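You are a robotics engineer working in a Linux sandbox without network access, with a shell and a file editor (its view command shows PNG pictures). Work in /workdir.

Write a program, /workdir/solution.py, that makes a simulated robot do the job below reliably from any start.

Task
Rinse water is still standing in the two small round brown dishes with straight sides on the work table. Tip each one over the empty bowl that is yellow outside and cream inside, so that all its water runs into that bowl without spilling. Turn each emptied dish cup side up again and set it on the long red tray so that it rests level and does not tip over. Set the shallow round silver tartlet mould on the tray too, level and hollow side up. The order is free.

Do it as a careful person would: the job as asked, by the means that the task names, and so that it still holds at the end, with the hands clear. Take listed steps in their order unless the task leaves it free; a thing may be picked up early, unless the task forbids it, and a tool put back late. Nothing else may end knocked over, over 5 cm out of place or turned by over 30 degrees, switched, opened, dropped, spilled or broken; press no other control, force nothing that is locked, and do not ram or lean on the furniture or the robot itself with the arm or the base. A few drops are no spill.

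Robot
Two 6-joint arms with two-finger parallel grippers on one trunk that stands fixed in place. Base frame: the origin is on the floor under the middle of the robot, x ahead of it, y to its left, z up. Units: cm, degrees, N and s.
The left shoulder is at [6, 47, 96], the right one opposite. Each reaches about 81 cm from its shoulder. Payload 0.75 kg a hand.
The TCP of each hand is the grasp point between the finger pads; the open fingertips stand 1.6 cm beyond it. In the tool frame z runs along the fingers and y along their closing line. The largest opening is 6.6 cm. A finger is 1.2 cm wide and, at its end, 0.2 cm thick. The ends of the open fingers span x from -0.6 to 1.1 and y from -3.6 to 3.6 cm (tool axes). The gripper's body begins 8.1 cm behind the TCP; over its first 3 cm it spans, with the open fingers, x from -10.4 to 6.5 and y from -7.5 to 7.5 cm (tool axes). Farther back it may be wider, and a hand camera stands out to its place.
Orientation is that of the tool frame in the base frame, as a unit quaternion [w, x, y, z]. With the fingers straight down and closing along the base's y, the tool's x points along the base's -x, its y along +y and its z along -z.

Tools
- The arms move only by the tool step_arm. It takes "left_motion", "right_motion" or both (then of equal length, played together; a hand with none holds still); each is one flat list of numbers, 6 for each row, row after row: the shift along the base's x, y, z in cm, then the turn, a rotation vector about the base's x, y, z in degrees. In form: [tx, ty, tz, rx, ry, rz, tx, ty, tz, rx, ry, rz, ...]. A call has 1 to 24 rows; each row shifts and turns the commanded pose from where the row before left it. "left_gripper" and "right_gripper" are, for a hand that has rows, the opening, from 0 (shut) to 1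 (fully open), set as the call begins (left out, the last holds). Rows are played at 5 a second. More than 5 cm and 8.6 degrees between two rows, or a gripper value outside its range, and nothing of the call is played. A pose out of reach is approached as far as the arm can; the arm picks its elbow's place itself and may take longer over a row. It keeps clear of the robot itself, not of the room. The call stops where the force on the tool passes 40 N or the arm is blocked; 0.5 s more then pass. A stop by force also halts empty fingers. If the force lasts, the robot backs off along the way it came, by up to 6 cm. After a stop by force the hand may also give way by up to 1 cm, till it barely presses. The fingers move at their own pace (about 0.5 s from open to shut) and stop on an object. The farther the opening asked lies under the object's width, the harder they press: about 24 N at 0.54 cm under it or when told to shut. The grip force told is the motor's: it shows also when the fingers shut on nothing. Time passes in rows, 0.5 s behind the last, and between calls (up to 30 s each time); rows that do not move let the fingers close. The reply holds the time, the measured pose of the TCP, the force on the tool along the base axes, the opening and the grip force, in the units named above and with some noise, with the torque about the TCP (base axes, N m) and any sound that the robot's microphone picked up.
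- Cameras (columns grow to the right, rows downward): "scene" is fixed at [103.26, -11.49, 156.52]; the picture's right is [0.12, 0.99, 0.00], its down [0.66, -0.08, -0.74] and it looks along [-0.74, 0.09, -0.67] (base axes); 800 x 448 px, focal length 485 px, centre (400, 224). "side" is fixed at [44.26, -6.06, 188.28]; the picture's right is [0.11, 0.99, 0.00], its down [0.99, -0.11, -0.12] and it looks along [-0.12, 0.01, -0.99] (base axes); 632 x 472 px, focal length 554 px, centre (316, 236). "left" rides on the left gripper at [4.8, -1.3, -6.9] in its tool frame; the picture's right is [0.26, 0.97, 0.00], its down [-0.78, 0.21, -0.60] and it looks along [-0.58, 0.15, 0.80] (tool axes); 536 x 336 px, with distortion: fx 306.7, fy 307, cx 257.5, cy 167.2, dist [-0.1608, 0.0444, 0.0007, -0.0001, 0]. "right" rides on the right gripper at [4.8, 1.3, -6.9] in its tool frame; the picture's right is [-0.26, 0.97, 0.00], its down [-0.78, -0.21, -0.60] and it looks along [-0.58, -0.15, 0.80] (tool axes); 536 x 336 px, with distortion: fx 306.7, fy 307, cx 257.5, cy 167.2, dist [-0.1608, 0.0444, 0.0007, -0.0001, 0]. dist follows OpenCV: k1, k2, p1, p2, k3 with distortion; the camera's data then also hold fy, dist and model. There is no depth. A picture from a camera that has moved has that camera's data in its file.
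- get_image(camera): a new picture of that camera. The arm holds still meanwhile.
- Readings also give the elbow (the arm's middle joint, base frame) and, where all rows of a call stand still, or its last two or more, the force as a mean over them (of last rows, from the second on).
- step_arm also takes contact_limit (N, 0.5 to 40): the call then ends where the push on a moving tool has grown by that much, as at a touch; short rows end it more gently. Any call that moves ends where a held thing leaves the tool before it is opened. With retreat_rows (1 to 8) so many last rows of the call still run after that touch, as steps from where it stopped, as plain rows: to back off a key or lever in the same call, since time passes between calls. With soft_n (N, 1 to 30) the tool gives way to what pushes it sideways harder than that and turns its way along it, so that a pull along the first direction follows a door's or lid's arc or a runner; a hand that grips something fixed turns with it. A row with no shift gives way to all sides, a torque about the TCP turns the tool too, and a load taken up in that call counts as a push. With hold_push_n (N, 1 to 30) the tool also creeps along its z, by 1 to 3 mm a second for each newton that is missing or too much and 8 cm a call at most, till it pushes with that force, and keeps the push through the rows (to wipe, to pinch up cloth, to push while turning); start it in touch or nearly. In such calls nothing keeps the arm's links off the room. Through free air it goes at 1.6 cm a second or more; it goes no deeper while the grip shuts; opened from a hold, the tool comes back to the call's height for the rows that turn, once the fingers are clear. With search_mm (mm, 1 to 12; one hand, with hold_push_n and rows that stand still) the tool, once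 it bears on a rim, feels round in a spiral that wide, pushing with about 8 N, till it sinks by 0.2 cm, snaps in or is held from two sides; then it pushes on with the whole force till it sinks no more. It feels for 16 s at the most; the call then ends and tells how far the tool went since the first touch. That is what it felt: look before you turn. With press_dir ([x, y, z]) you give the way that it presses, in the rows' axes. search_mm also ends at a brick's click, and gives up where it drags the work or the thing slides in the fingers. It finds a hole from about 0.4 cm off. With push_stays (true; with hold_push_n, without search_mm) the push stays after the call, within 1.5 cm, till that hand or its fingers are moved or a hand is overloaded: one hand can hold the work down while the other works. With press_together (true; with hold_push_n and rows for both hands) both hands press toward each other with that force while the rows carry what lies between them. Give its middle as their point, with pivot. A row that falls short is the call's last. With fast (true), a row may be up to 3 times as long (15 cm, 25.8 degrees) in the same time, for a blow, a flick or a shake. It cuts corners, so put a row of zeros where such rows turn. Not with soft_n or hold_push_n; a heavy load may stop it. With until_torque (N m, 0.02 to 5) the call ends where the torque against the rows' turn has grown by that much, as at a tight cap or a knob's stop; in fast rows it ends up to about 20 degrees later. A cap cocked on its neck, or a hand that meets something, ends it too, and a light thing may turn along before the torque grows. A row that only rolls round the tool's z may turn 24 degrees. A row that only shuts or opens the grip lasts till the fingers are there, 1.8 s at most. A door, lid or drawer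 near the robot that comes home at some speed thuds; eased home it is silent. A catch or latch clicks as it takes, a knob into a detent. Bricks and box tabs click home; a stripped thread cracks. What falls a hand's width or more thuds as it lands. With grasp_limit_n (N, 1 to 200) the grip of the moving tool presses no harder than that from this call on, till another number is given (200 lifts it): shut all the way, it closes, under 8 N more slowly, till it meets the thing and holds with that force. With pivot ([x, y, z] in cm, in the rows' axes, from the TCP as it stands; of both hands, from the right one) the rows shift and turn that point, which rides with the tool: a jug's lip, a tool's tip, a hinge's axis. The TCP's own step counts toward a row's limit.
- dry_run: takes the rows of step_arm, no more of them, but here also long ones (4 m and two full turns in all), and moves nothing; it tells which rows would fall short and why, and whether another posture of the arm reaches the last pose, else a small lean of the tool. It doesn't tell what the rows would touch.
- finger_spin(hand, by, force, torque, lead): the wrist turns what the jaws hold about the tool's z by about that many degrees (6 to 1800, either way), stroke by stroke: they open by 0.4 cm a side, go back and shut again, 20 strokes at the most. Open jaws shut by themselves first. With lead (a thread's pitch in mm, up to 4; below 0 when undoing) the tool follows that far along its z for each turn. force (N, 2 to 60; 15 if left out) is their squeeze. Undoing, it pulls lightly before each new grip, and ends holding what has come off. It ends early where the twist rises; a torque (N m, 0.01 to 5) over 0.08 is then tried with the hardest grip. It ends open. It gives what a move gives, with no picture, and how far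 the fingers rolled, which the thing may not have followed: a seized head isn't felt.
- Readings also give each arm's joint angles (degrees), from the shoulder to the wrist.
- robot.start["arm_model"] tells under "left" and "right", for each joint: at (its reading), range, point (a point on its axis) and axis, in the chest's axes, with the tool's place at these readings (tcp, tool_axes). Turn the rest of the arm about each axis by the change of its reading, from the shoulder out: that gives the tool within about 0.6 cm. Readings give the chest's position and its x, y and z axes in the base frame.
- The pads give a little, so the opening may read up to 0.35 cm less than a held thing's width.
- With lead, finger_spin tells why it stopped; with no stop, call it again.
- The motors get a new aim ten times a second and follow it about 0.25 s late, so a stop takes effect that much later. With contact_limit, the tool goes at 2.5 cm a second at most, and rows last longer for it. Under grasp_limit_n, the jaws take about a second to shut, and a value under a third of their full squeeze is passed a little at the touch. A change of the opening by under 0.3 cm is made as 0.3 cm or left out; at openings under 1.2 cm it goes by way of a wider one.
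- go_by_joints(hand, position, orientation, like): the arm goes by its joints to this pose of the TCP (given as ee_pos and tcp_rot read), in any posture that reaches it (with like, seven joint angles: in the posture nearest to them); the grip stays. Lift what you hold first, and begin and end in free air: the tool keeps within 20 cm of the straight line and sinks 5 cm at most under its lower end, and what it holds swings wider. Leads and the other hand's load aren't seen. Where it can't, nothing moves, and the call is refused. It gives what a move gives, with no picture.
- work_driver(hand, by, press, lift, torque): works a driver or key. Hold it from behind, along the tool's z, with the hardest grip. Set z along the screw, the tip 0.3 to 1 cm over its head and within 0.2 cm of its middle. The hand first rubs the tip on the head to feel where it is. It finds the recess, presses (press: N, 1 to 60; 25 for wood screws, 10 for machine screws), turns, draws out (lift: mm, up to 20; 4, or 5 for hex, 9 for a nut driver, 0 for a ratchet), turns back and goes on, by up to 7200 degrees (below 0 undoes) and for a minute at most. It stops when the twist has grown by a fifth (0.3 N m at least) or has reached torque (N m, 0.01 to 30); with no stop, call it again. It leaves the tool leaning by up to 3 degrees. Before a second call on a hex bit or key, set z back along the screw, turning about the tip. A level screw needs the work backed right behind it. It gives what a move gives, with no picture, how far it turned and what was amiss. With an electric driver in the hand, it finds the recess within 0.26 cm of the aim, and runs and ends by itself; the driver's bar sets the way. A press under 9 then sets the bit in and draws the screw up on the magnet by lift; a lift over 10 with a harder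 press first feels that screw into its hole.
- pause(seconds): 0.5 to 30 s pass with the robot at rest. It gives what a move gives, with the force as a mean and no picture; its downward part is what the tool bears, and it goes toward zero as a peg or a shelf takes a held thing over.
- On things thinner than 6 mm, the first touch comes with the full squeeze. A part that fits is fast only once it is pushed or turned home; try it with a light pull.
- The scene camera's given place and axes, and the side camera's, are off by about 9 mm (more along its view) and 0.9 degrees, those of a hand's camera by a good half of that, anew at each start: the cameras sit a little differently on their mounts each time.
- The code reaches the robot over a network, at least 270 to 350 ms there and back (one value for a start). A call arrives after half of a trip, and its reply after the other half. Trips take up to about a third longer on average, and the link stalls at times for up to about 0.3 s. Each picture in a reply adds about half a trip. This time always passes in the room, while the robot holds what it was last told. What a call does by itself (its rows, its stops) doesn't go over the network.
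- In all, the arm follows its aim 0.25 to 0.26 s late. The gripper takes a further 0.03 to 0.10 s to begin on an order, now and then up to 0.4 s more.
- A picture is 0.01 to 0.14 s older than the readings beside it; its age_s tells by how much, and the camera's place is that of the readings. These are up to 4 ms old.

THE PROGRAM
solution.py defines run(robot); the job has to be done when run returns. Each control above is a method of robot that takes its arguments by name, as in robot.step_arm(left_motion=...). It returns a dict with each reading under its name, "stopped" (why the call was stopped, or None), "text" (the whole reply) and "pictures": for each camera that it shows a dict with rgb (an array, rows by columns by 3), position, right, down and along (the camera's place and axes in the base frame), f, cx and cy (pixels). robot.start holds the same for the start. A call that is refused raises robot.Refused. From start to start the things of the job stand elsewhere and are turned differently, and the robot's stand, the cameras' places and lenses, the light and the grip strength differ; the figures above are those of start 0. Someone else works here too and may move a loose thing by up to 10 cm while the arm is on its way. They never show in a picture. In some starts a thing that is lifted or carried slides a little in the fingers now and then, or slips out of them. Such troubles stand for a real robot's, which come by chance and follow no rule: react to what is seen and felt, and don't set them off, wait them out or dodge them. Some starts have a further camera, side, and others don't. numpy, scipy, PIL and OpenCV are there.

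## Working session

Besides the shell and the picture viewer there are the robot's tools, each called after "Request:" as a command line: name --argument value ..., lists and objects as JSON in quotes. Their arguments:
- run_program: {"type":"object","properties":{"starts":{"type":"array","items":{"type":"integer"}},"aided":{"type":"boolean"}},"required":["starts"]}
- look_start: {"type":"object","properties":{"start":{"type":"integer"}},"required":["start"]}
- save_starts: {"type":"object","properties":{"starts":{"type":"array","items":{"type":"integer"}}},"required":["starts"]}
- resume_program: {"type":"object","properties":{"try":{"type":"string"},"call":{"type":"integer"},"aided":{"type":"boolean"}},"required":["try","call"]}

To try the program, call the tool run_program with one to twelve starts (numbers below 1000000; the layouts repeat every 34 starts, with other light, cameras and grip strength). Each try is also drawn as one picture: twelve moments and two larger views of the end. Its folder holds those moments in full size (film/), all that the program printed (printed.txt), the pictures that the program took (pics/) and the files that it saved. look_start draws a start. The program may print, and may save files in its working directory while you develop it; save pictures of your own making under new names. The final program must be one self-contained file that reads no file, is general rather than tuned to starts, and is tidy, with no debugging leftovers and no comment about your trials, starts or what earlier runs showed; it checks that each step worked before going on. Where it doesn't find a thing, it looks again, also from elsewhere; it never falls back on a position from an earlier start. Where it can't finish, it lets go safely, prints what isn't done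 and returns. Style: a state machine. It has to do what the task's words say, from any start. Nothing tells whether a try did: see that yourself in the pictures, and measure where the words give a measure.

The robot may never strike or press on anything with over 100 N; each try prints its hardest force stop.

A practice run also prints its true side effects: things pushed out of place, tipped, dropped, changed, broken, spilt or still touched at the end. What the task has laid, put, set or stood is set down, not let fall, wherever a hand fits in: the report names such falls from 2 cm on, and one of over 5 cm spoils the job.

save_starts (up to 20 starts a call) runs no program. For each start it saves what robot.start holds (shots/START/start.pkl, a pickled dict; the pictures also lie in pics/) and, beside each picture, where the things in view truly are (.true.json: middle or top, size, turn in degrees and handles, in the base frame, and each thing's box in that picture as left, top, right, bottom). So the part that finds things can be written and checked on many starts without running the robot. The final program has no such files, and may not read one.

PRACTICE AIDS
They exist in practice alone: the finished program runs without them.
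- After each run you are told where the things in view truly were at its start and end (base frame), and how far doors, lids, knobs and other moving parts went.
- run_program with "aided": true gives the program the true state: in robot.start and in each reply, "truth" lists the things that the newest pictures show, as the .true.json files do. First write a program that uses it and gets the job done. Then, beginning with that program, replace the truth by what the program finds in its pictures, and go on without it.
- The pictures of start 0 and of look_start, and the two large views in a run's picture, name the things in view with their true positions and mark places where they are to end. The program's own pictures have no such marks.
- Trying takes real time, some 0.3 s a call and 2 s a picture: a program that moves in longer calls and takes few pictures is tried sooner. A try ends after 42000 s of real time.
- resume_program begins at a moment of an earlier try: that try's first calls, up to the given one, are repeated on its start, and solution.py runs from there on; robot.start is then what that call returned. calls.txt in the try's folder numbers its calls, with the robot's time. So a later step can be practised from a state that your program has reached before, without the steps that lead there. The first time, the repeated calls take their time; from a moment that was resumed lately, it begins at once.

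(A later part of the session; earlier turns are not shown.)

Request:
run_program --starts '[1,2,3,4,5,6,7,9]' --aided true

```text
start 1: the program ran to its end; ended at 253 s after 145 calls; force stops 0; side effects: none; picture: runs/009_start1/film.png
truly, at the start (base frame, cm): ramekin middle [34.0, 11.0, 82.1], turned -97.0 degrees; yellow prep bowl middle [36.3, -2.2, 83.1], turned 89.0 degrees; serving tray middle [54.0, -1.5, 81.4], turned 180.0 degrees; ramekin middle [33.9, -23.1, 82.1], turned 108.0 degrees; tartlet mould middle [42.3, 41.3, 81.0], turned 109.0 degrees; cherry stoner plunger middle [71.0, 21.0, 96.8], slid to -0.0 (shut 0.0, open 3.4); pepper mill crank middle [65.0, 41.6, 95.5], turned to -0.0 degrees (shut 0.0, open 360.0)
truly, at the end (base frame, cm): ramekin middle [53.1, 5.6, 82.5], turned -129.0 degrees; yellow prep bowl middle [36.3, -2.2, 83.1], turned 89.0 degrees; serving tray middle [53.3, -0.8, 81.4], turned -179.0 degrees; ramekin middle [53.2, -8.4, 82.5], turned 144.0 degrees; tartlet mould middle [52.8, 17.1, 81.4], turned 120.0 degrees
truly, parts that move: cherry stoner plunger slides from 0 (shut) to 34 (open) mm: -0 at the start, -0 to -0 on the way, -0 at the end; pepper mill crank turns from 0 (shut) to 360 (open) degrees: -0 at the start, -0 to -0 on the way, -0 at the end; dial turns from 0 (shut) to 355 (open) degrees: 0 at the start, 0 to 0 on the way, 0 at the end; nutcracker lever turns from 0 (shut) to 75 (open) degrees: -0 at the start, -0 to -0 on the way, -0 at the end
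2 -0.05  0.32] dtilt 1.2 tilt 0 gap 0.68 err [ 0.  -0.8 -0.1] true [34.0, 10.4, 82.2] 1
[185s #108] lift
      nudge [0.  0.  4.5] -> z 86.08 lag [-0.71  1.02 -1.64] Fz -11.8
    fit_pinched #109 m 1.71 d(tool) [-0.3  -0.02  0.36] dtilt 0.9 tilt 2 gap 0.68 err [ 0.1 -0.7 -0.2] true [33.6, 10.8, 84.8] 1
[188s #110] over_bowl
    fit_pinched #111 m 1.83 d(tool) [-0.24 -0.04  0.41] dtilt 0.9 tilt 2 gap 0.68 err [ 0.2 -0.6 -0.2] true [31.4, -3.7, 90.7] 2
[192s #114] pour
    fit_pinched #115 m 1.60 d(tool) [-0.21 -0.03  0.43] dtilt 1.2 tilt 22 gap 0.68 err [ 0.  -0.4 -0.7] true [31.0, -4.5, 89.4] 22
    fit_pinched #117 m 1.81 d(tool) [-0.24  0.01  0.59] dtilt 0.6 tilt 69 gap 0.68 err [-0.7 -0.4 -1.7] true [32.8, -3.9, 94.3] 71
    fit_pinched #119 m 2.12 d(tool) [-0.18 -0.01  0.59] dtilt 0.5 tilt 111 gap 0.68 err [-1.6 -1.  -1.6] true [36.1, -2.2, 96.7] 111
    fit_pinched #121 m 2.04 d(tool) [-0.12  0.07  0.38] dtilt 8.2 tilt 8 gap 0.65 err [ 0.2 -0.7 -0.2] true [31.6, -3.9, 90.6] 8
[214s #122] over_tray
    fit_pinched #123 m 1.88 d(tool) [-0.1   0.06  0.33] dtilt 8.0 tilt 2 gap 0.65 err [ 0.2 -0.4 -0.3] true [52.5, 6.1, 86.4] 4
[218s #126] place
      nudge [ 0.41 -0.4  -2.  ] -> z 84.73 lag [-0.65  0.68 -0.41] Fz 0.5
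      nudge [-0.   -0.   -0.35] -> z 84.61 lag [-0.52  0.56 -0.18] Fz 1.5
      nudge [-0.   -0.   -0.35] -> z 84.41 lag [-0.42  0.5  -0.03] Fz 3.9
      nudge [-0.   -0.   -0.35] -> z 84.17 lag [-0.39  0.47  0.08] Fz 3.4
      nudge [-0.   -0.   -0.35] -> z 83.99 lag [-0.29  0.41  0.25] Fz 5.9
      nudge [-0.   -0.   -0.35] -> z 83.93 lag [-0.24  0.35  0.54] Fz 7.4
      nudge [-0.   -0.   -0.35] -> z 83.78 lag [-0.25  0.34  0.74] Fz 8.7
      nudge [-0.   -0.   -0.35] -> z 83.68 lag [-0.2   0.28  0.99] Fz 11.4
      nudge [-0.   -0.   -0.35] -> z 83.60 lag [-0.15  0.19  1.26] Fz 12.6
      nudge [0.  0.  0.5] -> z 83.60 lag [-0.14  0.18  0.76] Fz 9.4
[241s #139] inspect
    measure #140 dish m 2.47 [53.   5.2 84.4] moved [-0.4  0.2  0.2] tilt 3.3 skew [ 2.3 -2.2 -3.8] mount [-0.25 -0.42 -0.04] 0.71 wet False err [-0.1 -0.4 -0.2]
[243s #141] survey
    [('mould', [52.9, 16.3], 'placed'), ('bowl', [35.9, -2.8], ''), ('dish', [53.4, -9.1], 'placed'), ('dish', [53.0, 5.2], 'placed')] [53.3 -1.4]
[243s #143] clear_hands
[252s #144] survey
    [('mould', [52.9, 16.3], 'placed'), ('bowl', [35.9, -2.8], ''), ('dish', [53.4, -9.1], 'placed'), ('dish', [53.0, 5.2], 'placed')] [53.2 -1.4]
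Done: both dishes are emptied and on the tray with the mould.

start 2: the program ran to its end; ended at 435 s after 228 calls; force stops 0; side effects: none; picture: runs/009_start2/film.png
truly, at the start (base frame, cm): ramekin middle [37.1, 13.7, 82.1], turned -57.0 degrees; yellow prep bowl middle [35.4, -7.4, 83.1], turned -95.0 degrees; serving tray middle [54.0, -1.5, 81.4], turned 180.0 degrees; ramekin middle [33.7, -33.3, 82.1], turned -179.0 degrees; tartlet mould middle [36.4, 36.7, 81.0], turned -139.0 degrees
truly, at the end (base frame, cm): ramekin middle [53.3, 3.9, 82.5], turned -28.0 degrees; yellow prep bowl middle [35.4, -7.4, 83.1], turned -95.0 degrees; serving tray middle [53.9, -0.7, 81.4], turned 180.0 degrees; ramekin middle [52.4, -5.8, 82.5], turned 168.0 degrees; tartlet mould middle [54.0, 15.4, 81.4], turned -116.0 degrees
truly, parts that move: pepper mill crank turns from 0 (shut) to 360 (open) degrees: -0 at the start, -0 to -0 on the way, -0 at the end; cherry stoner plunger slides from 0 (shut) to 34 (open) mm: -0 at the start, -0 to -0 on the way, -0 at the end; dial turns from 0 (shut) to 355 (open) degrees: 0 at the start, 0 to 0 on the way, 0 at the end; nutcracker lever turns from 0 (shut) to 75 (open) degrees: -0 at the start, -0 to -0 on the way, -0 at the end
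1  0.2] true [37.1, 13.7, 82.1] 0
      nudge [-0.11 -0.25 -0.19] -> z 83.55 lag [-0.63  0.35  0.31] Fz 5.6
    fit_pinched #192 m 1.96 d(tool) [-0.14 -0.07 -0.12] dtilt 1.6 tilt 1 gap 0.59 err [ 0.4 -0.2  0.2] true [36.9, 13.6, 82.2] 1
[366s #193] lift
      nudge [0.  0.  4.5] -> z 86.24 lag [-0.83  0.58 -1.5 ] Fz -12.2
    fit_pinched #194 m 1.96 d(tool) [-0.18 -0.05 -0.02] dtilt 0.9 tilt 3 gap 0.59 err [ 0.4 -0.2  0. ] true [36.6, 13.8, 84.9] 1
[369s #195] over_bowl
    fit_pinched #196 m 1.33 d(tool) [-0.35 -0.06  1.31] dtilt 7.0 tilt 8 gap 0.53 err [ 1.3  0.4 -1.2] true [30.9, -9.5, 90.4] 5
[375s #199] pour
    fit_pinched #200 m 1.61 d(tool) [-0.25 -0.03  0.52] dtilt 1.6 tilt 17 gap 0.51 err [ 1.1  0.7 -0.7] true [30.2, -9.3, 89.3] 17
    fit_pinched #202 m 2.04 d(tool) [-0.15 -0.17  0.19] dtilt 3.2 tilt 66 gap 0.51 err [ 0.4  0.2 -0. ] true [32.2, -8.6, 92.8] 67
    fit_pinched #204 m 2.01 d(tool) [-0.19 -0.11  0.26] dtilt 3.7 tilt 111 gap 0.51 err [0.5 0.1 0.1] true [34.4, -7.7, 94.5] 111
    fit_pinched #206 m 1.30 d(tool) [-0.53 -0.22  1.57] dtilt 8.0 tilt 13 gap 0.51 err [ 1.2  0.1 -1.4] true [30.9, -9.5, 90.7] 4
[398s #207] over_tray
    fit_pinched #208 m 1.88 d(tool) [-0.25 -0.15  0.17] dtilt 5.0 tilt 12 gap 0.44 err [ 1.   0.9 -0.4] true [52.3, 3.8, 87.5] 14
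[403s #211] place
      nudge [ 0.72 -0.12 -2.  ] -> z 84.73 lag [-0.9   0.2  -0.45] Fz 0.9
      nudge [-0.   -0.   -0.35] -> z 84.61 lag [-0.8   0.11 -0.22] Fz 3.8
      nudge [-0.   -0.   -0.35] -> z 84.18 lag [-0.77  0.11 -0.3 ] Fz 3.7
      nudge [-0.   -0.   -0.35] -> z 84.15 lag [-0.66  0.03  0.02] Fz 4.1
      nudge [-0.   -0.   -0.35] -> z 83.95 lag [-0.58 -0.02  0.17] Fz 5.7
      nudge [-0.   -0.   -0.35] -> z 83.95 lag [-0.5  -0.09  0.52] Fz 7.8
      nudge [-0.   -0.   -0.35] -> z 83.93 lag [-0.43 -0.13  0.85] Fz 10.0
      nudge [0.  0.  0.5] -> z 83.92 lag [-0.44 -0.14  0.34] Fz 5.4
[423s #222] inspect
    measure #223 dish m 2.30 [53.7  4.3 84.2] moved [-0.8  0.3 -0.3] tilt 3.2 skew [-0.8 -1.9  0.2] mount [ 0.38  0.38 -0.8 ] 0.68 wet False err [ 0.4  0.4 -0.4]
[425s #224] survey
    [('mould', [53.7, 15.6], 'placed'), ('bowl', [36.3, -6.6], ''), ('dish', [52.2, -6.7], 'placed'), ('dish', [53.7, 4.3], 'placed')] [54.2 -0.3]
[425s #226] clear_hands
[434s #227] survey
    [('mould', [53.7, 15.6], 'placed'), ('bowl', [36.3, -6.6], ''), ('dish', [52.2, -6.7], 'placed'), ('dish', [53.7, 4.3], 'placed')] [54.1 -0.3]
Done: both dishes are emptied and on the tray with the mould.

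start 3: the program ran to its end; ended at 299 s after 172 calls; force stops 3, the hardest at 48 N; side effects: none; picture: runs/009_start3/film.png
truly, at the start (base frame, cm): ramekin middle [36.0, 16.2, 82.1], turned 102.0 degrees; yellow prep bowl middle [35.5, -6.8, 83.1], turned -97.0 degrees; serving tray middle [54.0, 3.5, 81.4], turned 180.0 degrees; ramekin middle [35.0, -23.7, 82.1], turned 29.0 degrees; tartlet mould middle [39.4, 43.1, 81.0], turned -98.0 degrees; cherry stoner plunger middle [71.0, 26.0, 96.8], slid to -0.0 (shut 0.0, open 3.4)
truly, at the end (base frame, cm): ramekin middle [53.9, 10.3, 82.5], turned 148.0 degrees; yellow prep bowl middle [35.6, -6.1, 83.1], turned -101.0 degrees; serving tray middle [53.4, 4.0, 81.4], turned -179.0 degrees; ramekin middle [53.1, -4.7, 82.5], turned 66.0 degrees; tartlet mould middle [53.8, 21.2, 81.4], turned -80.0 degrees
truly, parts that move: cherry stoner plunger slides from 0 (shut) to 34 (open) mm: -0 at the start, -0 to -0 on the way, -0 at the end; pepper mill crank turns from 0 (shut) to 360 (open) degrees: -0 at the start, -0 to -0 on the way, -0 at the end; dial turns from 0 (shut) to 355 (open) degrees: 0 at the start, 0 to 0 on the way, 0 at the end; nutcracker lever turns from 0 (shut) to 75 (open) degrees: -0 at the start, -0 to -0 on the way, -0 at the end
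 #148] lift
   !! 148 None ['stops so far: 3, the hardest at 48 N']
      nudge [0.  0.  4.5] -> z 85.46 lag [-0.65 -0.13 -0.33] Fz -12.8
    fit_pinched #149 m 2.17 d(tool) [-0.56  0.11  0.05] dtilt 3.0 tilt 4 gap 0.49 err [ 0.4  1.1 -0.1] true [39.1, 43.7, 84.3] 3
[263s #150] over_tray
   !! 150 None ['stops so far: 3, the hardest at 48 N']
    fit_pinched #151 m 2.69 d(tool) [-0.6   0.12  0.1 ] dtilt 3.2 tilt 0 gap 0.49 err [0.  0.5 0. ] true [54.1, 21.6, 85.1] 5
[267s #154] place
   !! 154 None ['stops so far: 3, the hardest at 48 N']
   !! 155 None ['stops so far: 3, the hardest at 48 N']
      nudge [ 0.1  -0.39 -2.  ] -> z 84.41 lag [-0.01  0.28  0.57] Fz 5.8
   !! 156 None ['stops so far: 3, the hardest at 48 N']
      nudge [-0.   -0.   -0.35] -> z 84.07 lag [0.04 0.24 0.58] Fz 6.2
   !! 157 None ['stops so far: 3, the hardest at 48 N']
      nudge [-0.   -0.   -0.35] -> z 83.84 lag [0.06 0.22 0.7 ] Fz 5.6
   !! 158 None ['stops so far: 3, the hardest at 48 N']
      nudge [-0.   -0.   -0.35] -> z 83.47 lag [0.09 0.21 0.68] Fz 5.8
   !! 159 None ['stops so far: 3, the hardest at 48 N']
      nudge [-0.   -0.   -0.35] -> z 83.14 lag [0.09 0.21 0.7 ] Fz 6.3
   !! 160 None ['stops so far: 3, the hardest at 48 N']
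      nudge [-0.   -0.   -0.35] -> z 82.93 lag [0.11 0.15 0.84] Fz 7.3
   !! 161 None ['stops so far: 3, the hardest at 48 N']
      nudge [-0.   -0.   -0.35] -> z 82.85 lag [0.19 0.03 1.11] Fz 9.4
   !! 162 None ['stops so far: 3, the hardest at 48 N']
      nudge [-0.   -0.   -0.35] -> z 82.75 lag [0.29 0.03 1.36] Fz 11.4
   !! 163 None ['stops so far: 3, the hardest at 48 N']
      nudge [0.  0.  0.5] -> z 82.74 lag [0.29 0.03 0.85] Fz 5.6
   !! 164 None ['stops so far: 3, the hardest at 48 N']
   !! 165 None ['stops so far: 3, the hardest at 48 N']
[288s #166] inspect
   !! 166 None ['stops so far: 3, the hardest at 48 N']
    measure #167 mould m 2.50 [53.5 21.4 82.2] moved [-1.4  0.2 -0.3] tilt 3.0 skew [-1.8 -2.2  2.7] mount [0.21 0.15 0.24] 0.78 err [-0.3  0.2 -0.1]
[290s #168] survey
    [('bowl', [36.2, -6.0], ''), ('mould', [53.5, 21.4], 'placed'), ('dish', [54.3, -6.0], 'placed'), ('dish', [55.3, 10.7], 'placed')] [53.9  4.6]
[290s #170] clear_hands
   !! 170 None ['stops so far: 3, the hardest at 48 N']
[297s #171] survey
    [('bowl', [36.2, -6.0], ''), ('mould', [53.5, 21.4], 'placed'), ('dish', [54.3, -6.0], 'placed'), ('dish', [55.3, 10.7], 'placed')] [53.9  4.6]
Done: both dishes are emptied and on the tray with the mould.

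start 4: the program ran to its end; ended at 725 s after 520 calls; force stops 3, the hardest at 61 N; side effects: prep bowl was pushed out of place; picture: runs/009_start4/film.png
truly, at the start (base frame, cm): ramekin middle [39.1, 17.3, 82.1], turned -59.0 degrees; yellow prep bowl middle [40.4, -4.0, 83.1], turned 91.0 degrees; serving tray middle [59.0, 3.5, 81.4], turned 180.0 degrees; ramekin middle [38.8, -31.5, 82.1], turned -11.0 degrees; tartlet mould middle [41.1, 43.9, 81.0], turned 5.0 degrees
truly, at the end (base frame, cm): ramekin middle [58.7, 14.5, 82.5], turned -102.0 degrees; yellow prep bowl middle [46.5, 2.5, 83.1], turned 62.0 degrees; serving tray middle [61.5, 5.2, 81.4], turned -174.0 degrees; ramekin middle [62.6, -9.9, 82.5], turned 44.0 degrees; tartlet mould middle [59.4, 3.6, 81.4], turned -79.0 degrees; pepper mill crank middle [70.0, 46.6, 95.5], turned to -0.0 degrees (shut 0.0, open 360.0); cherry stoner plunger middle [76.7, 26.1, 96.8], slid to -0.0 (shut 0.0, open 3.4)
truly, parts that move: pepper mill crank turns from 0 (shut) to 360 (open) degrees: -0 at the start, -0 to -0 on the way, -0 at the end; cherry stoner plunger slides from 0 (shut) to 34 (open) mm: -0 at the start, -0 to -0 on the way, -0 at the end; dial turns from 0 (shut) to 355 (open) degrees: 0 at the start, 0 to 0.3 on the way, 0.3 at the end; nutcracker lever turns from 0 (shut) to 75 (open) degrees: -0 at the start, -0 to -0 on the way, -0 at the end
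s end (1 is at the shoulder); short by 2.3 cm and 7.0 degrees)', 'stops so far: 3, the hardest at 61 N']
recover: the left arm fell short of its aim
[708s #507] recover
   !! 507 None ['stops so far: 3, the hardest at 61 N']
   !! 508 None ['left hand out of reach, approached as far as the arm can: row 2 (row 2: joint 6 at its end (1 is at the shoulder); short by 2.3 cm and 7.0 degrees)', 'stops so far: 3, the hardest at 61 N']
recover: the left arm fell short of its aim
[710s #509] recover
   !! 509 None ['stops so far: 3, the hardest at 61 N']
   !! 510 None ['left hand out of reach, approached as far as the arm can: row 2 (row 2: joint 6 at its end (1 is at the shoulder); short by 2.3 cm and 7.0 degrees)', 'stops so far: 3, the hardest at 61 N']
recover: the left arm fell short of its aim
[712s #511] recover
   !! 511 None ['stops so far: 3, the hardest at 61 N']
   !! 512 None ['left hand out of reach, approached as far as the arm can: row 2 (row 2: joint 6 at its end (1 is at the shoulder); short by 2.3 cm and 7.0 degrees)', 'stops so far: 3, the hardest at 61 N']
recover: the left arm fell short of its aim
[715s #513] recover
   !! 513 None ['stops so far: 3, the hardest at 61 N']
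   !! 514 None ['left hand out of reach, approached as far as the arm can: row 2 (row 2: joint 6 at its end (1 is at the shoulder); short by 2.4 cm and 7.0 degrees)', 'stops so far: 3, the hardest at 61 N']
recover: the left arm fell short of its aim
[717s #515] recover
   !! 515 None ['stops so far: 3, the hardest at 61 N']
   !! 516 None ['left hand out of reach, approached as far as the arm can: row 2 (row 2: joint 6 at its end (1 is at the shoulder); short by 2.3 cm and 7.0 degrees)', 'stops so far: 3, the hardest at 61 N']
recover: the left arm fell short of its aim
[720s #517] recover
   !! 517 None ['stops so far: 3, the hardest at 61 N']
   !! 518 None ['left hand out of reach, approached as far as the arm can: row 2 (row 2: joint 6 at its end (1 is at the shoulder); short by 2.3 cm and 7.0 degrees)', 'stops so far: 3, the hardest at 61 N']
recover: the left arm fell short of its aim
[722s #519] recover
   !! 519 None ['stops so far: 3, the hardest at 61 N']
   !! 520 None ['left hand out of reach, approached as far as the arm can: row 2 (row 2: joint 6 at its end (1 is at the shoulder); short by 2.3 cm and 7.0 degrees)', 'stops so far: 3, the hardest at 61 N']
recover: the left arm fell short of its aim
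Done: both dishes are emptied and on the tray with the mould.

start 5: the program ran to its end; ended at 294 s after 160 calls; force stops 0; side effects: something was spilt; picture: runs/009_start5/film.png
truly, at the start (base frame, cm): ramekin middle [35.1, 23.5, 82.1], turned -53.0 degrees; yellow prep bowl middle [35.8, 3.3, 83.1], turned 93.0 degrees; serving tray middle [54.0, 3.5, 81.4], turned 180.0 degrees; ramekin middle [35.2, -25.9, 82.1], turned 115.0 degrees; tartlet mould middle [41.8, 45.5, 81.0], turned 175.0 degrees; cherry stoner plunger middle [71.0, 26.0, 96.8], slid to -0.0 (shut 0.0, open 3.4)
truly, at the end (base frame, cm): ramekin middle [53.1, 10.0, 82.5], turned -70.0 degrees; yellow prep bowl middle [35.8, 3.3, 83.1], turned 93.0 degrees; serving tray middle [53.7, 3.8, 81.4], turned -179.0 degrees; ramekin middle [54.3, -8.5, 82.5], turned 170.0 degrees; tartlet mould middle [52.3, 21.4, 81.4], turned 115.0 degrees
truly, parts that move: cherry stoner plunger slides from 0 (shut) to 34 (open) mm: -0 at the start, -0 to -0 on the way, -0 at the end; pepper mill crank turns from 0 (shut) to 360 (open) degrees: -0 at the start, -0 to -0 on the way, -0 at the end; dial turns from 0 (shut) to 355 (open) degrees: 0 at the start, 0 to 0 on the way, 0 at the end; nutcracker lever turns from 0 (shut) to 75 (open) degrees: -0 at the start, -0 to -0 on the way, -0 at the end
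0.2  0.1] true [34.4, -24.3, 82.1] 0
      nudge [ 0.37  0.17 -0.53] -> z 83.45 lag [-0.28 -0.17  0.3 ] Fz 5.4
    fit_pinched #124 m 1.68 d(tool) [-0.22 -0.12  0.12] dtilt 2.8 tilt 3 gap 0.35 err [ 0.3 -0.5 -0. ] true [34.6, -23.9, 82.2] 1
[224s #125] lift
      nudge [0.  0.  4.5] -> z 86.56 lag [-0.46 -0.36 -1.09] Fz -13.3
    fit_pinched #126 m 1.58 d(tool) [-0.26 -0.13  1.04] dtilt 6.5 tilt 7 gap 0.35 err [ 0.4 -0.4 -0.9] true [34.4, -24.1, 85.4] 2
[227s #127] over_bowl
    fit_pinched #128 m 1.58 d(tool) [-0.3  -0.1   0.06] dtilt 12.4 tilt 15 gap 0.31 err [ 0.7 -0.1  0.2] true [32.0, 4.5, 91.1] 8
[234s #131] pour
    fit_pinched #132 m 1.77 d(tool) [-0.09 -0.1   0.79] dtilt 5.2 tilt 25 gap 0.31 err [ 0.2 -0.5 -0.7] true [31.4, 4.8, 89.0] 21
    fit_pinched #134 m 1.65 d(tool) [-0.14  0.05  0.99] dtilt 3.6 tilt 69 gap 0.31 err [-0.7  0.2 -0.9] true [33.6, 4.1, 93.4] 66
    fit_pinched #136 m 1.73 d(tool) [-0.12  0.22  0.54] dtilt 4.3 tilt 108 gap 0.31 err [-0.6  0.  -0.2] true [36.5, 2.6, 95.1] 107
    fit_pinched #138 m 2.11 d(tool) [-0.22  0.12  0.14] dtilt 5.6 tilt 0 gap 0.31 err [ 0.3 -0.3 -0.2] true [32.4, 4.5, 90.3] 1
[257s #139] over_tray
    fit_pinched #140 m 2.05 d(tool) [-0.08  0.12  0.63] dtilt 5.8 tilt 2 gap 0.31 err [ 0.2 -0.3 -0.3] true [54.0, -8.5, 85.7] 2
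[262s #143] place
      nudge [ 0.22  0.12 -2.  ] -> z 85.28 lag [-0.25 -0.08 -0.13] Fz 3.5
      nudge [-0.   -0.   -0.35] -> z 84.96 lag [-0.21 -0.05 -0.1 ] Fz 4.1
      nudge [-0.   -0.   -0.35] -> z 84.52 lag [-0.26 -0.13 -0.19] Fz 4.2
      nudge [-0.   -0.   -0.35] -> z 84.26 lag [-0.28 -0.1  -0.1 ] Fz 4.5
      nudge [-0.   -0.   -0.35] -> z 84.08 lag [-0.2  -0.05  0.07] Fz 5.3
      nudge [-0.   -0.   -0.35] -> z 84.01 lag [-0.16 -0.02  0.35] Fz 6.8
      nudge [-0.   -0.   -0.35] -> z 83.94 lag [-0.12  0.04  0.63] Fz 8.9
      nudge [0.  0.  0.5] -> z 83.92 lag [-0.12  0.05  0.11] Fz 4.0
[282s #154] inspect
    measure #155 dish m 2.54 [54.6 -9.  84.4] moved [ 0.  -0.3  0.2] tilt 0.9 skew [ 0.   0.8 -0. ] mount [-0.6   0.04 -0.15] 0.71 wet False err [ 0.3 -0.5 -0.2]
[284s #156] survey
    [('bowl', [36.7, 2.3], ''), ('mould', [51.9, 21.5], 'placed'), ('dish', [52.8, 9.4], 'placed'), ('dish', [54.6, -9.0], 'placed')] [54.4  3.9]
[284s #158] clear_hands
[292s #159] survey
    [('bowl', [36.7, 2.3], ''), ('mould', [51.9, 21.5], 'placed'), ('dish', [52.8, 9.4], 'placed'), ('dish', [54.6, -9.0], 'placed')] [54.3  3.9]
Done: both dishes are emptied and on the tray with the mould.

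start 6: the program ran to its end; ended at 304 s after 176 calls; force stops 6, the hardest at 46 N; side effects: none; picture: runs/009_start6/film.png
truly, at the start (base frame, cm): ramekin middle [33.7, 5.6, 82.1], turned 171.0 degrees; yellow prep bowl middle [35.4, -8.3, 83.1], turned -174.0 degrees; serving tray middle [54.0, -1.5, 81.4], turned -180.0 degrees; ramekin middle [35.0, -23.8, 82.1], turned -168.0 degrees; tartlet mould middle [35.6, 37.5, 81.0], turned -110.0 degrees
truly, at the end (base frame, cm): ramekin middle [53.3, -8.0, 82.5], turned 172.0 degrees; yellow prep bowl middle [35.4, -8.3, 83.1], turned -174.0 degrees; serving tray middle [54.0, -1.5, 81.4], turned -180.0 degrees; ramekin middle [53.4, -18.8, 82.5], turned -145.0 degrees; tartlet mould middle [35.6, 37.5, 81.0], turned -110.0 degrees
truly, parts that move: pepper mill crank turns from 0 (shut) to 360 (open) degrees: -0 at the start, -0 to -0 on the way, -0 at the end; cherry stoner plunger slides from 0 (shut) to 34 (open) mm: -0 at the start, -0 to -0 on the way, -0 at the end; dial turns from 0 (shut) to 355 (open) degrees: 0 at the start, 0 to 0 on the way, 0 at the end; nutcracker lever turns from 0 (shut) to 75 (open) degrees: -0 at the start, -0 to -0 on the way, -0 at the end
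, the hardest at 44 N']
      nudge [ 0.35 -0.01 -0.4 ] -> z 82.38 lag [-0.47  0.05  0.52] Fz 24.1
   !! 159 stopped in row 2 (left hand): the force on the tool passed its limit at 46 N (the readings are from after the stop); the commanded pose is now the measured one ['stops so far: 5, the hardest at 46 N', 'stopped in row 2 (left hand): the force on the tool passed its limit at 46 N (the readings are from after the stop); the commanded pose is now the measured one']
grasp: stopped in row 2 (left hand): the force on the tool passed its limit at 46 N (the readings are from after the stop); the commanded pose is now the measured one
[277s #160] recover
   !! 160 None ['stops so far: 5, the hardest at 46 N']
   !! 161 None ['stops so far: 5, the hardest at 46 N']
[281s #162] survey
    [('mould', [35.9, 38.1], ''), ('bowl', [35.1, -7.8], ''), ('dish', [53.5, -7.8], 'placed'), ('dish', [53.5, -18.7], 'placed')] [54.1 -0.8]
[281s #164] plan
    left mould grip y [ 0.89  0.   -0.45] z [-0.45  0.   -0.89]
[281s #164] approach
   !! 164 None ['stops so far: 5, the hardest at 46 N']
    measure #165 mould m 2.36 [36.  38.1 82. ] moved [0.1 0.  0. ] tilt 0.3 skew [-4.2 -1.9  1. ] mount [-0.05  0.63 -0.19] 0.79 err [0.4 0.6 0.1]
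[287s #168] grasp
   !! 168 None ['stops so far: 5, the hardest at 46 N']
    fit_standing #169 m 2.60 d(tool) [-0.73 -0.29  0.31] dtilt 1.1 tilt 1 gap 3.71 err [ 1.2  0.6 -0.1] true [35.6, 37.5, 81.0] 0
   !! 170 None ['stops so far: 5, the hardest at 46 N']
    fit_standing #171 m 2.44 d(tool) [-0.03  0.02  0.08] dtilt 0.3 tilt 0 gap 2.2 err [ 1.2  0.6 -0.2] true [35.6, 37.5, 81.0] 0
   !! 172 stopped in row 3 (left hand): the force on the tool passed its limit at 40 N (the readings are from after the stop); the commanded pose is now the measured one ['stops so far: 6, the hardest at 46 N', 'stopped in row 3 (left hand): the force on the tool passed its limit at 40 N (the readings are from after the stop); the commanded pose is now the measured one']
grasp: stopped in row 3 (left hand): the force on the tool passed its limit at 40 N (the readings are from after the stop); the commanded pose is now the measured one
[298s #173] recover
   !! 173 None ['stops so far: 6, the hardest at 46 N']
   !! 174 None ['stops so far: 6, the hardest at 46 N']
[303s #175] survey
    [('mould', [36.0, 38.1], ''), ('bowl', [35.1, -7.8], ''), ('dish', [53.5, -7.8], 'placed'), ('dish', [53.5, -18.7], 'placed')] [54.2 -0.8]
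Not done: a mould is not on the tray

start 7: the program ran to its end; ended at 345 s after 195 calls; force stops 0; side effects: spilled 9 ml or g; something was spilt; picture: runs/009_start7/film.png
truly, at the start (base frame, cm): ramekin middle [41.6, 18.5, 82.1], turned -14.0 degrees; yellow prep bowl middle [41.0, -5.0, 83.1], turned 90.0 degrees; serving tray middle [59.0, -1.5, 81.4], turned 180.0 degrees; ramekin middle [41.7, -37.5, 82.1], turned 3.0 degrees; tartlet mould middle [55.8, 34.9, 81.0], turned 2.0 degrees
truly, at the end (base frame, cm): ramekin middle [61.3, 4.7, 82.5], turned -46.0 degrees; yellow prep bowl middle [44.3, -2.2, 83.1], turned 77.0 degrees; serving tray middle [61.2, -0.2, 81.4], turned -177.0 degrees; ramekin middle [61.1, -11.7, 82.5], turned -23.0 degrees; tartlet mould middle [60.5, 17.5, 81.4], turned 13.0 degrees
truly, parts that move: pepper mill crank turns from 0 (shut) to 360 (open) degrees: -0 at the start, -0 to -0 on the way, -0 at the end; cherry stoner plunger slides from 0 (shut) to 34 (open) mm: -0 at the start, -0 to -0 on the way, -0 at the end; dial turns from 0 (shut) to 355 (open) degrees: 0 at the start, 0 to 0.1 on the way, 0.1 at the end; nutcracker lever turns from 0 (shut) to 75 (open) degrees: -0 at the start, -0 to -0 on the way, -0 at the end; coffee mill crank turns from 0 (shut) to 360 (open) degrees: -0 at the start, -0 to -0 on the way, -0 at the end
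0 gap 2.96 err [ 0.1 -0.   0.2] true [41.6, 18.5, 82.1] 0
      nudge [ 0.46  0.   -0.34] -> z 83.63 lag [-0.57  0.72  0.19] Fz 4.7
    fit_pinched #157 m 1.40 d(tool) [-0.33  0.01  0.36] dtilt 0.7 tilt 0 gap 0.76 err [0.5 0.2 0.1] true [41.8, 18.1, 82.1] 0
[276s #158] lift
      nudge [0.  0.  4.5] -> z 86.13 lag [-0.75  0.88 -1.81] Fz -12.5
    fit_pinched #159 m 1.84 d(tool) [ 0.68 -0.15  2.24] dtilt 3.9 tilt 4 gap 0.52 err [ 0.1 -0.1  0.2] true [41.9, 18.5, 82.5] 4
[279s #160] over_bowl
    fit_pinched #161 m 2.08 d(tool) [ 0.69 -0.12  2.33] dtilt 4.8 tilt 1 gap 0.52 err [-0.  -0.   0.1] true [37.3, -7.0, 90.3] 1
[285s #164] pour
    fit_pinched #165 m 1.66 d(tool) [ 0.44 -0.25  1.71] dtilt 7.1 tilt 15 gap 0.5 err [ 0.3 -0.1  0.7] true [36.7, -7.5, 88.3] 18
    fit_pinched #167 m 2.38 d(tool) [ 0.74 -0.07  2.29] dtilt 3.1 tilt 73 gap 0.5 err [ 0.1 -0.1  0.2] true [37.1, -7.2, 92.6] 72
    fit_pinched #169 m 2.52 d(tool) [ 0.54 -0.22  2.03] dtilt 1.6 tilt 106 gap 0.48 err [0.3 0.  0.2] true [39.9, -5.3, 94.8] 105
    fit_pinched #171 m 2.00 d(tool) [ 0.73 -0.12  2.2 ] dtilt 3.2 tilt 6 gap 0.46 err [-0.1 -0.1  0.2] true [37.2, -7.1, 90.0] 5
[307s #172] over_tray
    fit_pinched #173 m 1.91 d(tool) [ 2.21 -0.19  1.31] dtilt 8.7 tilt 7 gap 0.28 err [ 0.5 -0.   0.8] true [56.4, 6.0, 84.9] 16
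    fit_pinched #177 m 1.32 d(tool) [ 1.93 -0.18  0.89] dtilt 6.5 tilt 5 gap 0.28 err [ 0.5 -0.3  1.4] true [60.0, 5.9, 84.5] 11
[315s #180] place
      nudge [ 0.39 -0.69 -2.  ] -> z 86.35 lag [-0.37  0.73  0.08] Fz 3.4
      nudge [-0.   -0.   -0.35] -> z 86.30 lag [-0.24  0.59  0.38] Fz 9.2
      nudge [-0.   -0.   -0.35] -> z 86.30 lag [-0.16  0.5   0.73] Fz 6.7
      nudge [-0.   -0.   -0.35] -> z 86.33 lag [-0.12  0.47  1.11] Fz 9.8
      nudge [-0.   -0.   -0.35] -> z 86.30 lag [-0.03  0.34  1.43] Fz 13.4
      nudge [0.  0.  0.5] -> z 86.31 lag [-0.06  0.32  0.94] Fz 6.9
[332s #189] inspect
    measure #190 dish m 2.53 [61.4  4.5 84.6] moved [-0.  -0.2 -1.2] tilt 0.4 skew [ 0.1  1.2 -1.1] mount [ 0.17  0.1  -0.83] 0.62 wet False err [ 0.1 -0.2 -0. ]
[334s #191] survey
    [('bowl', [44.4, -1.4], ''), ('mould', [58.1, 16.5], 'placed'), ('dish', [61.2, -10.9], 'placed'), ('dish', [61.4, 4.5], 'placed')] [61.2  0.5]
[334s #193] clear_hands
[343s #194] survey
    [('bowl', [44.4, -1.3], ''), ('mould', [60.6, 18.2], 'placed'), ('dish', [61.2, -10.9], 'placed'), ('dish', [61.4, 4.5], 'placed')] [61.2  0.5]
Done: both dishes are emptied and on the tray with the mould.

start 9: the program ran to its end; ended at 248 s after 139 calls; force stops 0; side effects: none; picture: runs/009_start9/film.png
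truly, at the start (base frame, cm): ramekin middle [34.6, 28.9, 82.1], turned -108.0 degrees; yellow prep bowl middle [36.0, -5.0, 83.1], turned 90.0 degrees; serving tray middle [54.0, -1.5, 81.4], turned 180.0 degrees; ramekin middle [36.5, -26.6, 82.1], turned 32.0 degrees; tartlet mould middle [50.5, 35.5, 81.0], turned 171.0 degrees; cherry stoner plunger middle [71.0, 21.0, 96.8], slid to -0.0 (shut 0.0, open 3.4); pepper mill crank middle [65.0, 41.6, 95.5], turned to -0.0 degrees (shut 0.0, open 360.0)
truly, at the end (base frame, cm): ramekin middle [52.9, 3.4, 82.5], turned -151.0 degrees; yellow prep bowl middle [36.0, -5.0, 83.1], turned 90.0 degrees; serving tray middle [53.6, -1.0, 81.4], turned -179.0 degrees; ramekin middle [53.6, -7.7, 82.5], turned 75.0 degrees; tartlet mould middle [53.4, 15.7, 81.4], turned -179.0 degrees
truly, parts that move: cherry stoner plunger slides from 0 (shut) to 34 (open) mm: -0 at the start, -0 to -0 on the way, -0 at the end; pepper mill crank turns from 0 (shut) to 360 (open) degrees: -0 at the start, -0 to -0 on the way, -0 at the end; dial turns from 0 (shut) to 355 (open) degrees: 0 at the start, 0 to 0 on the way, 0 at the end; salad spinner basket turns from 0 (shut) to 360 (open) degrees: -0 at the start, -0 to -0 on the way, -0 at the end; nutcracker lever turns from 0 (shut) to 75 (open) degrees: -0 at the start, -0 to -0 on the way, -0 at the end
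tilt 0 gap 4.5 err [-0.2  1.3 -0.2] true [34.6, 28.9, 82.1] 0
    fit_standing #101 m 1.77 d(tool) [-0.1   0.03 -0.05] dtilt 0.7 tilt 1 gap 3.0 err [-0.2  1.3 -0.1] true [34.6, 28.9, 82.1] 0
      nudge [ 0.34 -0.02 -0.44] -> z 83.19 lag [-0.46  0.47  0.05] Fz 5.3
    fit_pinched #104 m 1.47 d(tool) [-0.17 -0.21  0.04] dtilt 1.8 tilt 2 gap 0.8 err [ 0.   1.4 -0.2] true [34.6, 28.5, 82.2] 1
[182s #105] lift
      nudge [0.  0.  4.5] -> z 86.62 lag [-0.68  0.64 -1.02] Fz -12.4
    fit_pinched #106 m 1.60 d(tool) [-0.14 -0.29 -0.05] dtilt 2.0 tilt 3 gap 0.8 err [-0.2  1.1 -0.3] true [34.5, 29.0, 85.8] 3
[185s #107] over_bowl
    fit_pinched #109 m 1.52 d(tool) [-0.51 -0.09  1.28] dtilt 2.2 tilt 5 gap 0.65 err [ 0.9  0.2 -1.4] true [32.1, -6.8, 90.5] 5
[192s #112] pour
    fit_pinched #113 m 1.74 d(tool) [-0.35 -0.08  0.03] dtilt 8.8 tilt 14 gap 0.65 err [ 0.8  0.6 -0.2] true [31.0, -6.4, 89.3] 12
    fit_pinched #115 m 1.85 d(tool) [-0.33 -0.08  0.11] dtilt 8.9 tilt 70 gap 0.63 err [ 1.2 -0.   0.7] true [31.5, -5.9, 91.5] 68
    fit_pinched #117 m 2.23 d(tool) [-0.24 -0.23  0.22] dtilt 7.2 tilt 110 gap 0.63 err [1.6 0.2 1. ] true [33.5, -4.9, 93.8] 109
    fit_pinched #119 m 1.58 d(tool) [-0.45 -0.11  0.85] dtilt 1.9 tilt 9 gap 0.63 err [ 0.5  0.4 -1.1] true [31.9, -6.5, 89.8] 2
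[215s #120] over_tray
    fit_pinched #121 m 1.82 d(tool) [-0.22 -0.25  0.2 ] dtilt 6.1 tilt 5 gap 0.63 err [ 0.5  0.8 -0.3] true [52.3, 3.4, 86.4] 6
[219s #124] place
      nudge [ 0.61 -0.24 -2.  ] -> z 84.31 lag [-0.71  0.38 -0.95] Fz 1.1
      nudge [-0.   -0.   -0.35] -> z 84.06 lag [-0.58  0.3  -0.85] Fz 2.0
      nudge [-0.   -0.   -0.35] -> z 83.96 lag [-0.51  0.21 -0.6 ] Fz 3.3
      nudge [-0.   -0.   -0.35] -> z 83.95 lag [-0.4   0.11 -0.26] Fz 6.3
      nudge [-0.   -0.   -0.35] -> z 83.90 lag [-0.29  0.02  0.04] Fz 8.3
      nudge [0.  0.  0.5] -> z 83.91 lag [-0.28  0.02 -0.45] Fz 3.6
[236s #133] inspect
    measure #134 dish m 2.42 [53.1  4.1 84.7] moved [-0.8  0.2  0.3] tilt 2.3 skew [-1.9  0.2  2.2] mount [ 0.5  -0.18 -0.59] 0.68 wet False err [0.2 0.7 0.1]
[238s #135] survey
    [('mould', [53.3, 16.3], 'placed'), ('bowl', [36.5, -4.2], ''), ('dish', [53.7, -8.0], 'placed'), ('dish', [53.1, 4.1], 'placed')] [53.6 -0.5]
[238s #137] clear_hands
[246s #138] survey
    [('mould', [53.3, 16.3], 'placed'), ('bowl', [36.5, -4.2], ''), ('dish', [53.7, -8.0], 'placed'), ('dish', [53.1, 4.1], 'placed')] [53.6 -0.4]
Done: both dishes are emptied and on the tray with the mould.
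```

```bash
cd /workdir && export OMP_NUM_THREADS=1 OPENBLAS_NUM_THREADS=1 && cat > dev/moves.py <<'E'
import sys, pickle, numpy as np
for run in sys.argv[1:]:
    log=pickle.load(open(run+'/log.pkl','rb')); last={}
    print('==',run)
    for i,(n,k,o,tag) in enumerate(log):
        if o.get('stopped'): print(i,tag,'STOP',o['stopped'][:75])
        for l in o['text'].split('\n'):
            if 'out of reach' in l and i<330 or 'sound' in l or 'heard' in l: print(i,tag,l[:200])
        for t in o.get('truth') or []:
            if t['name'] not in ('serving tray','yellow prep bowl'): continue
            c=np.array(t['centre'])
            if t['name'] in last and np.linalg.norm(c-last[t['name']][0])>0.25: print(i,tag,t['name'],(c-last[t['name']][0]).round(1),'tilt',t['tilt'],'since',last[t['name']][1])
            if t['name'] not in last or np.linalg.norm(c-last[t['name']][0])>0.25: last[t['name']]=[c,i]
            last[t['name']][1]=i
E
python dev/moves.py runs/009_start{1,2,3,4,5,7,9} | cut -c1-220 | awk '!(/joint 6 at its end/ && c++>3)'
```

```text
== runs/009_start1
36 place serving tray [-0.7  0.7  0. ] tilt 0 since 35
== runs/009_start2
37 place serving tray [-0.4  0.5  0. ] tilt 0 since 36
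61 lift STOP stopped in row 8 (right hand): the held thing left the tool; the commanded 
144 grasp serving tray [ 0.4 -0.3  0. ] tilt 0 since 143
145 grasp serving tray [0.  0.5 0. ] tilt 0 since 144
== runs/009_start3
12 grasp STOP stopped in row 3 (left hand): the force on the tool passed its limit at 48 
26 grasp STOP stopped in row 3 (left hand): the force on the tool passed its limit at 40 
39 grasp STOP stopped in row 3 (left hand): the force on the tool passed its limit at 41 
121 over_tray yellow prep bowl [0.1 0.7 0. ] tilt 0 since 120
165 place serving tray [-0.6  0.5  0. ] tilt 0 since 164
== runs/009_start4
13 grasp STOP stopped in row 3 (left hand): the force on the tool passed its limit at 40 
27 grasp STOP stopped in row 2 (left hand): the force on the tool passed its limit at 54 
40 grasp STOP stopped in row 2 (left hand): the force on the tool passed its limit at 61 
124 over_tray yellow prep bowl [6.1 6.5 0. ] tilt 0 since 123
124 over_tray serving tray [3.3 1.1 0. ] tilt 0 since 123
169 place serving tray [-0.8  0.6  0. ] tilt 0 since 168
174 clear_hands left hand out of reach, approached as far as the arm can: row 2 (row 2: the arm is stretched; short by 0.7 cm and 0.0 degrees)
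176 recover left hand out of reach, approached as far as the arm can: row 1 (row 1: the arm is stretched; short by 0.7 cm and 0.0 degrees)
178 recover left hand out of reach, approached as far as the arm can: row 1 (row 1: the arm is stretched; short by 2.1 cm and 0.0 degrees)
180 recover left hand out of reach, approached as far as the arm can: row 1 (row 1: the arm is stretched; short by 2.5 cm and 0.0 degrees)
182 recover left hand out of reach, approached as far as the arm can: row 1 (row 1: the arm is stretched; short by 2.4 cm and 0.0 degrees)
184 recover left hand out of reach, approached as far as the arm can: row 1 (row 1: the arm is stretched; short by 2.1 cm and 0.0 degrees)
186 recover left hand out of reach, approached as far as the arm can: row 1 (row 1: the arm is stretched; short by 1.7 cm and 0.0 degrees)
188 recover left hand out of reach, approached as far as the arm can: row 1 (row 1: the arm is stretched; short by 0.9 cm and 0.0 degrees)
190 recover left hand out of reach, approached as far as the arm can: row 1 (row 1: the arm is stretched; short by 0.8 cm and 0.0 degrees)
192 recover left hand out of reach, approached as far as the arm can: row 1 (row 1: the arm is stretched; short by 0.5 cm and 0.0 degrees)
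194 recover left hand out of reach, approached as far as the arm can: row 8 (row 8: joint 6 at its end (1 is at the shoulder); short by 0.6 cm and 2.0 degrees)
196 recover left hand out of reach, approached as far as the arm can: row 2 (row 2: joint 6 at its end (1 is at the shoulder); short by 2.4 cm and 7.0 degrees)
198 recover left hand out of reach, approached as far as the arm can: row 2 (row 2: joint 6 at its end (1 is at the shoulder); short by 2.6 cm and 7.0 degrees)
200 recover left hand out of reach, approached as far as the arm can: row 2 (row 2: joint 6 at its end (1 is at the shoulder); short by 2.6 cm and 7.0 degrees)
== runs/009_start5
32 place serving tray [-0.4  0.3  0. ] tilt 0 since 31
108 over_bowl STOP stopped in row 6 (right hand): the held thing left the tool; the commanded 
== runs/009_start7
52 place serving tray [-0.5  0.4  0. ] tilt 0 since 51
87 pour right hand out of reach, approached as far as the arm can: row 2 (row 2: joint 2 at its end (1 is at the shoulder); short by 0.3 cm and 6.0 degrees)
172 over_tray yellow prep bowl [3.3 2.8 0. ] tilt 0 since 171
172 over_tray serving tray [2.7 0.9 0. ] tilt 0 since 171
== runs/009_start9
34 place serving tray [-0.4  0.5  0. ] tilt 0 since 33
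```

View /workdir/runs/009_start7/film.png

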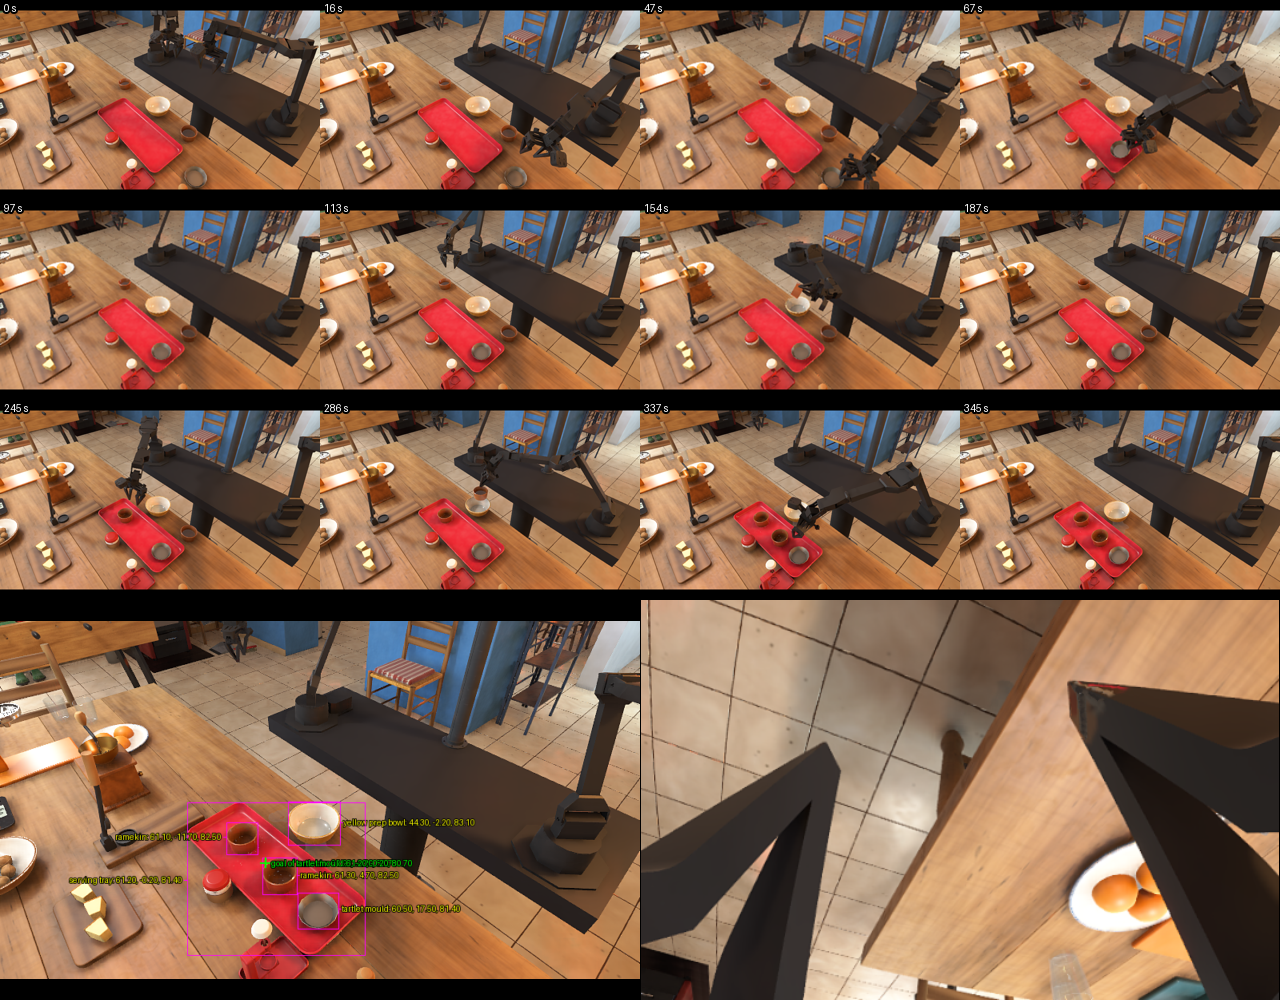

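```bash
cd /workdir; for d in runs/*; do echo $d $(stat -c '%y' $d/solution.py | cut -c1-19) $(stat -c '%y' $d/printed.txt | cut -c1-19) $(ls $d/pics | wc -l) $(tail -1 $d/calls.txt | cut -c1-60); done; ls -l --time-style=full-iso runs/009_start9/pics | awk '{print $7,$9}' | cut -c1-8,19- | sed -n '2,200p' | grep png | awk 'NR%4==0' | head -30; nproc; uptime
```

```text
runs/003_start0 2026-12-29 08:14:24 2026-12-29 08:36:00 86 70 84.7 s get_image
runs/004_start0 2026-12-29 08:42:56 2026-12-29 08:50:34 96 94 121.3 s get_image
runs/008_start0 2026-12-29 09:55:47 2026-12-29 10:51:08 134 145 255.4 s get_image
runs/009_start1 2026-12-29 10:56:57 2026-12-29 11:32:07 134 145 253.0 s get_image
runs/009_start2 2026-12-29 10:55:49 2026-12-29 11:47:46 228 228 435.1 s get_image
runs/009_start3 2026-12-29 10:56:57 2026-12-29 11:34:51 176 172 298.4 s get_image
runs/009_start4 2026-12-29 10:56:57 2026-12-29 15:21:19 178 520 724.5 s step_arm
runs/009_start5 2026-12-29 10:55:50 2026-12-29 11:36:12 158 160 293.8 s get_image
runs/009_start6 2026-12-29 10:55:51 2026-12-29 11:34:50 182 176 304.2 s get_image
runs/009_start7 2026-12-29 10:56:55 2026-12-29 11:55:25 172 195 344.3 s get_image
runs/009_start9 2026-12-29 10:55:50 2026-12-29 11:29:41 134 139 247.4 s get_image
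00:00:00 000_side.png
00:00:00 007_side.png
00:00:00 016_left.png
00:00:00 024_scene.png
00:00:00 051_right.png
00:00:00 056_side.png
00:00:00 066_right.png
00:00:00 074_scene.png
00:00:00 084_right.png
00:00:00 105_right.png
00:00:00 113_side.png
00:00:00 118_scene.png
00:00:00 128_left.png
00:00:00 136_left.png
00:00:00 145_left.png
00:00:00 160_side.png
2
 15:25:52 up  7:45,  0 users,  load average: 0.03, 0.02, 0.00
```

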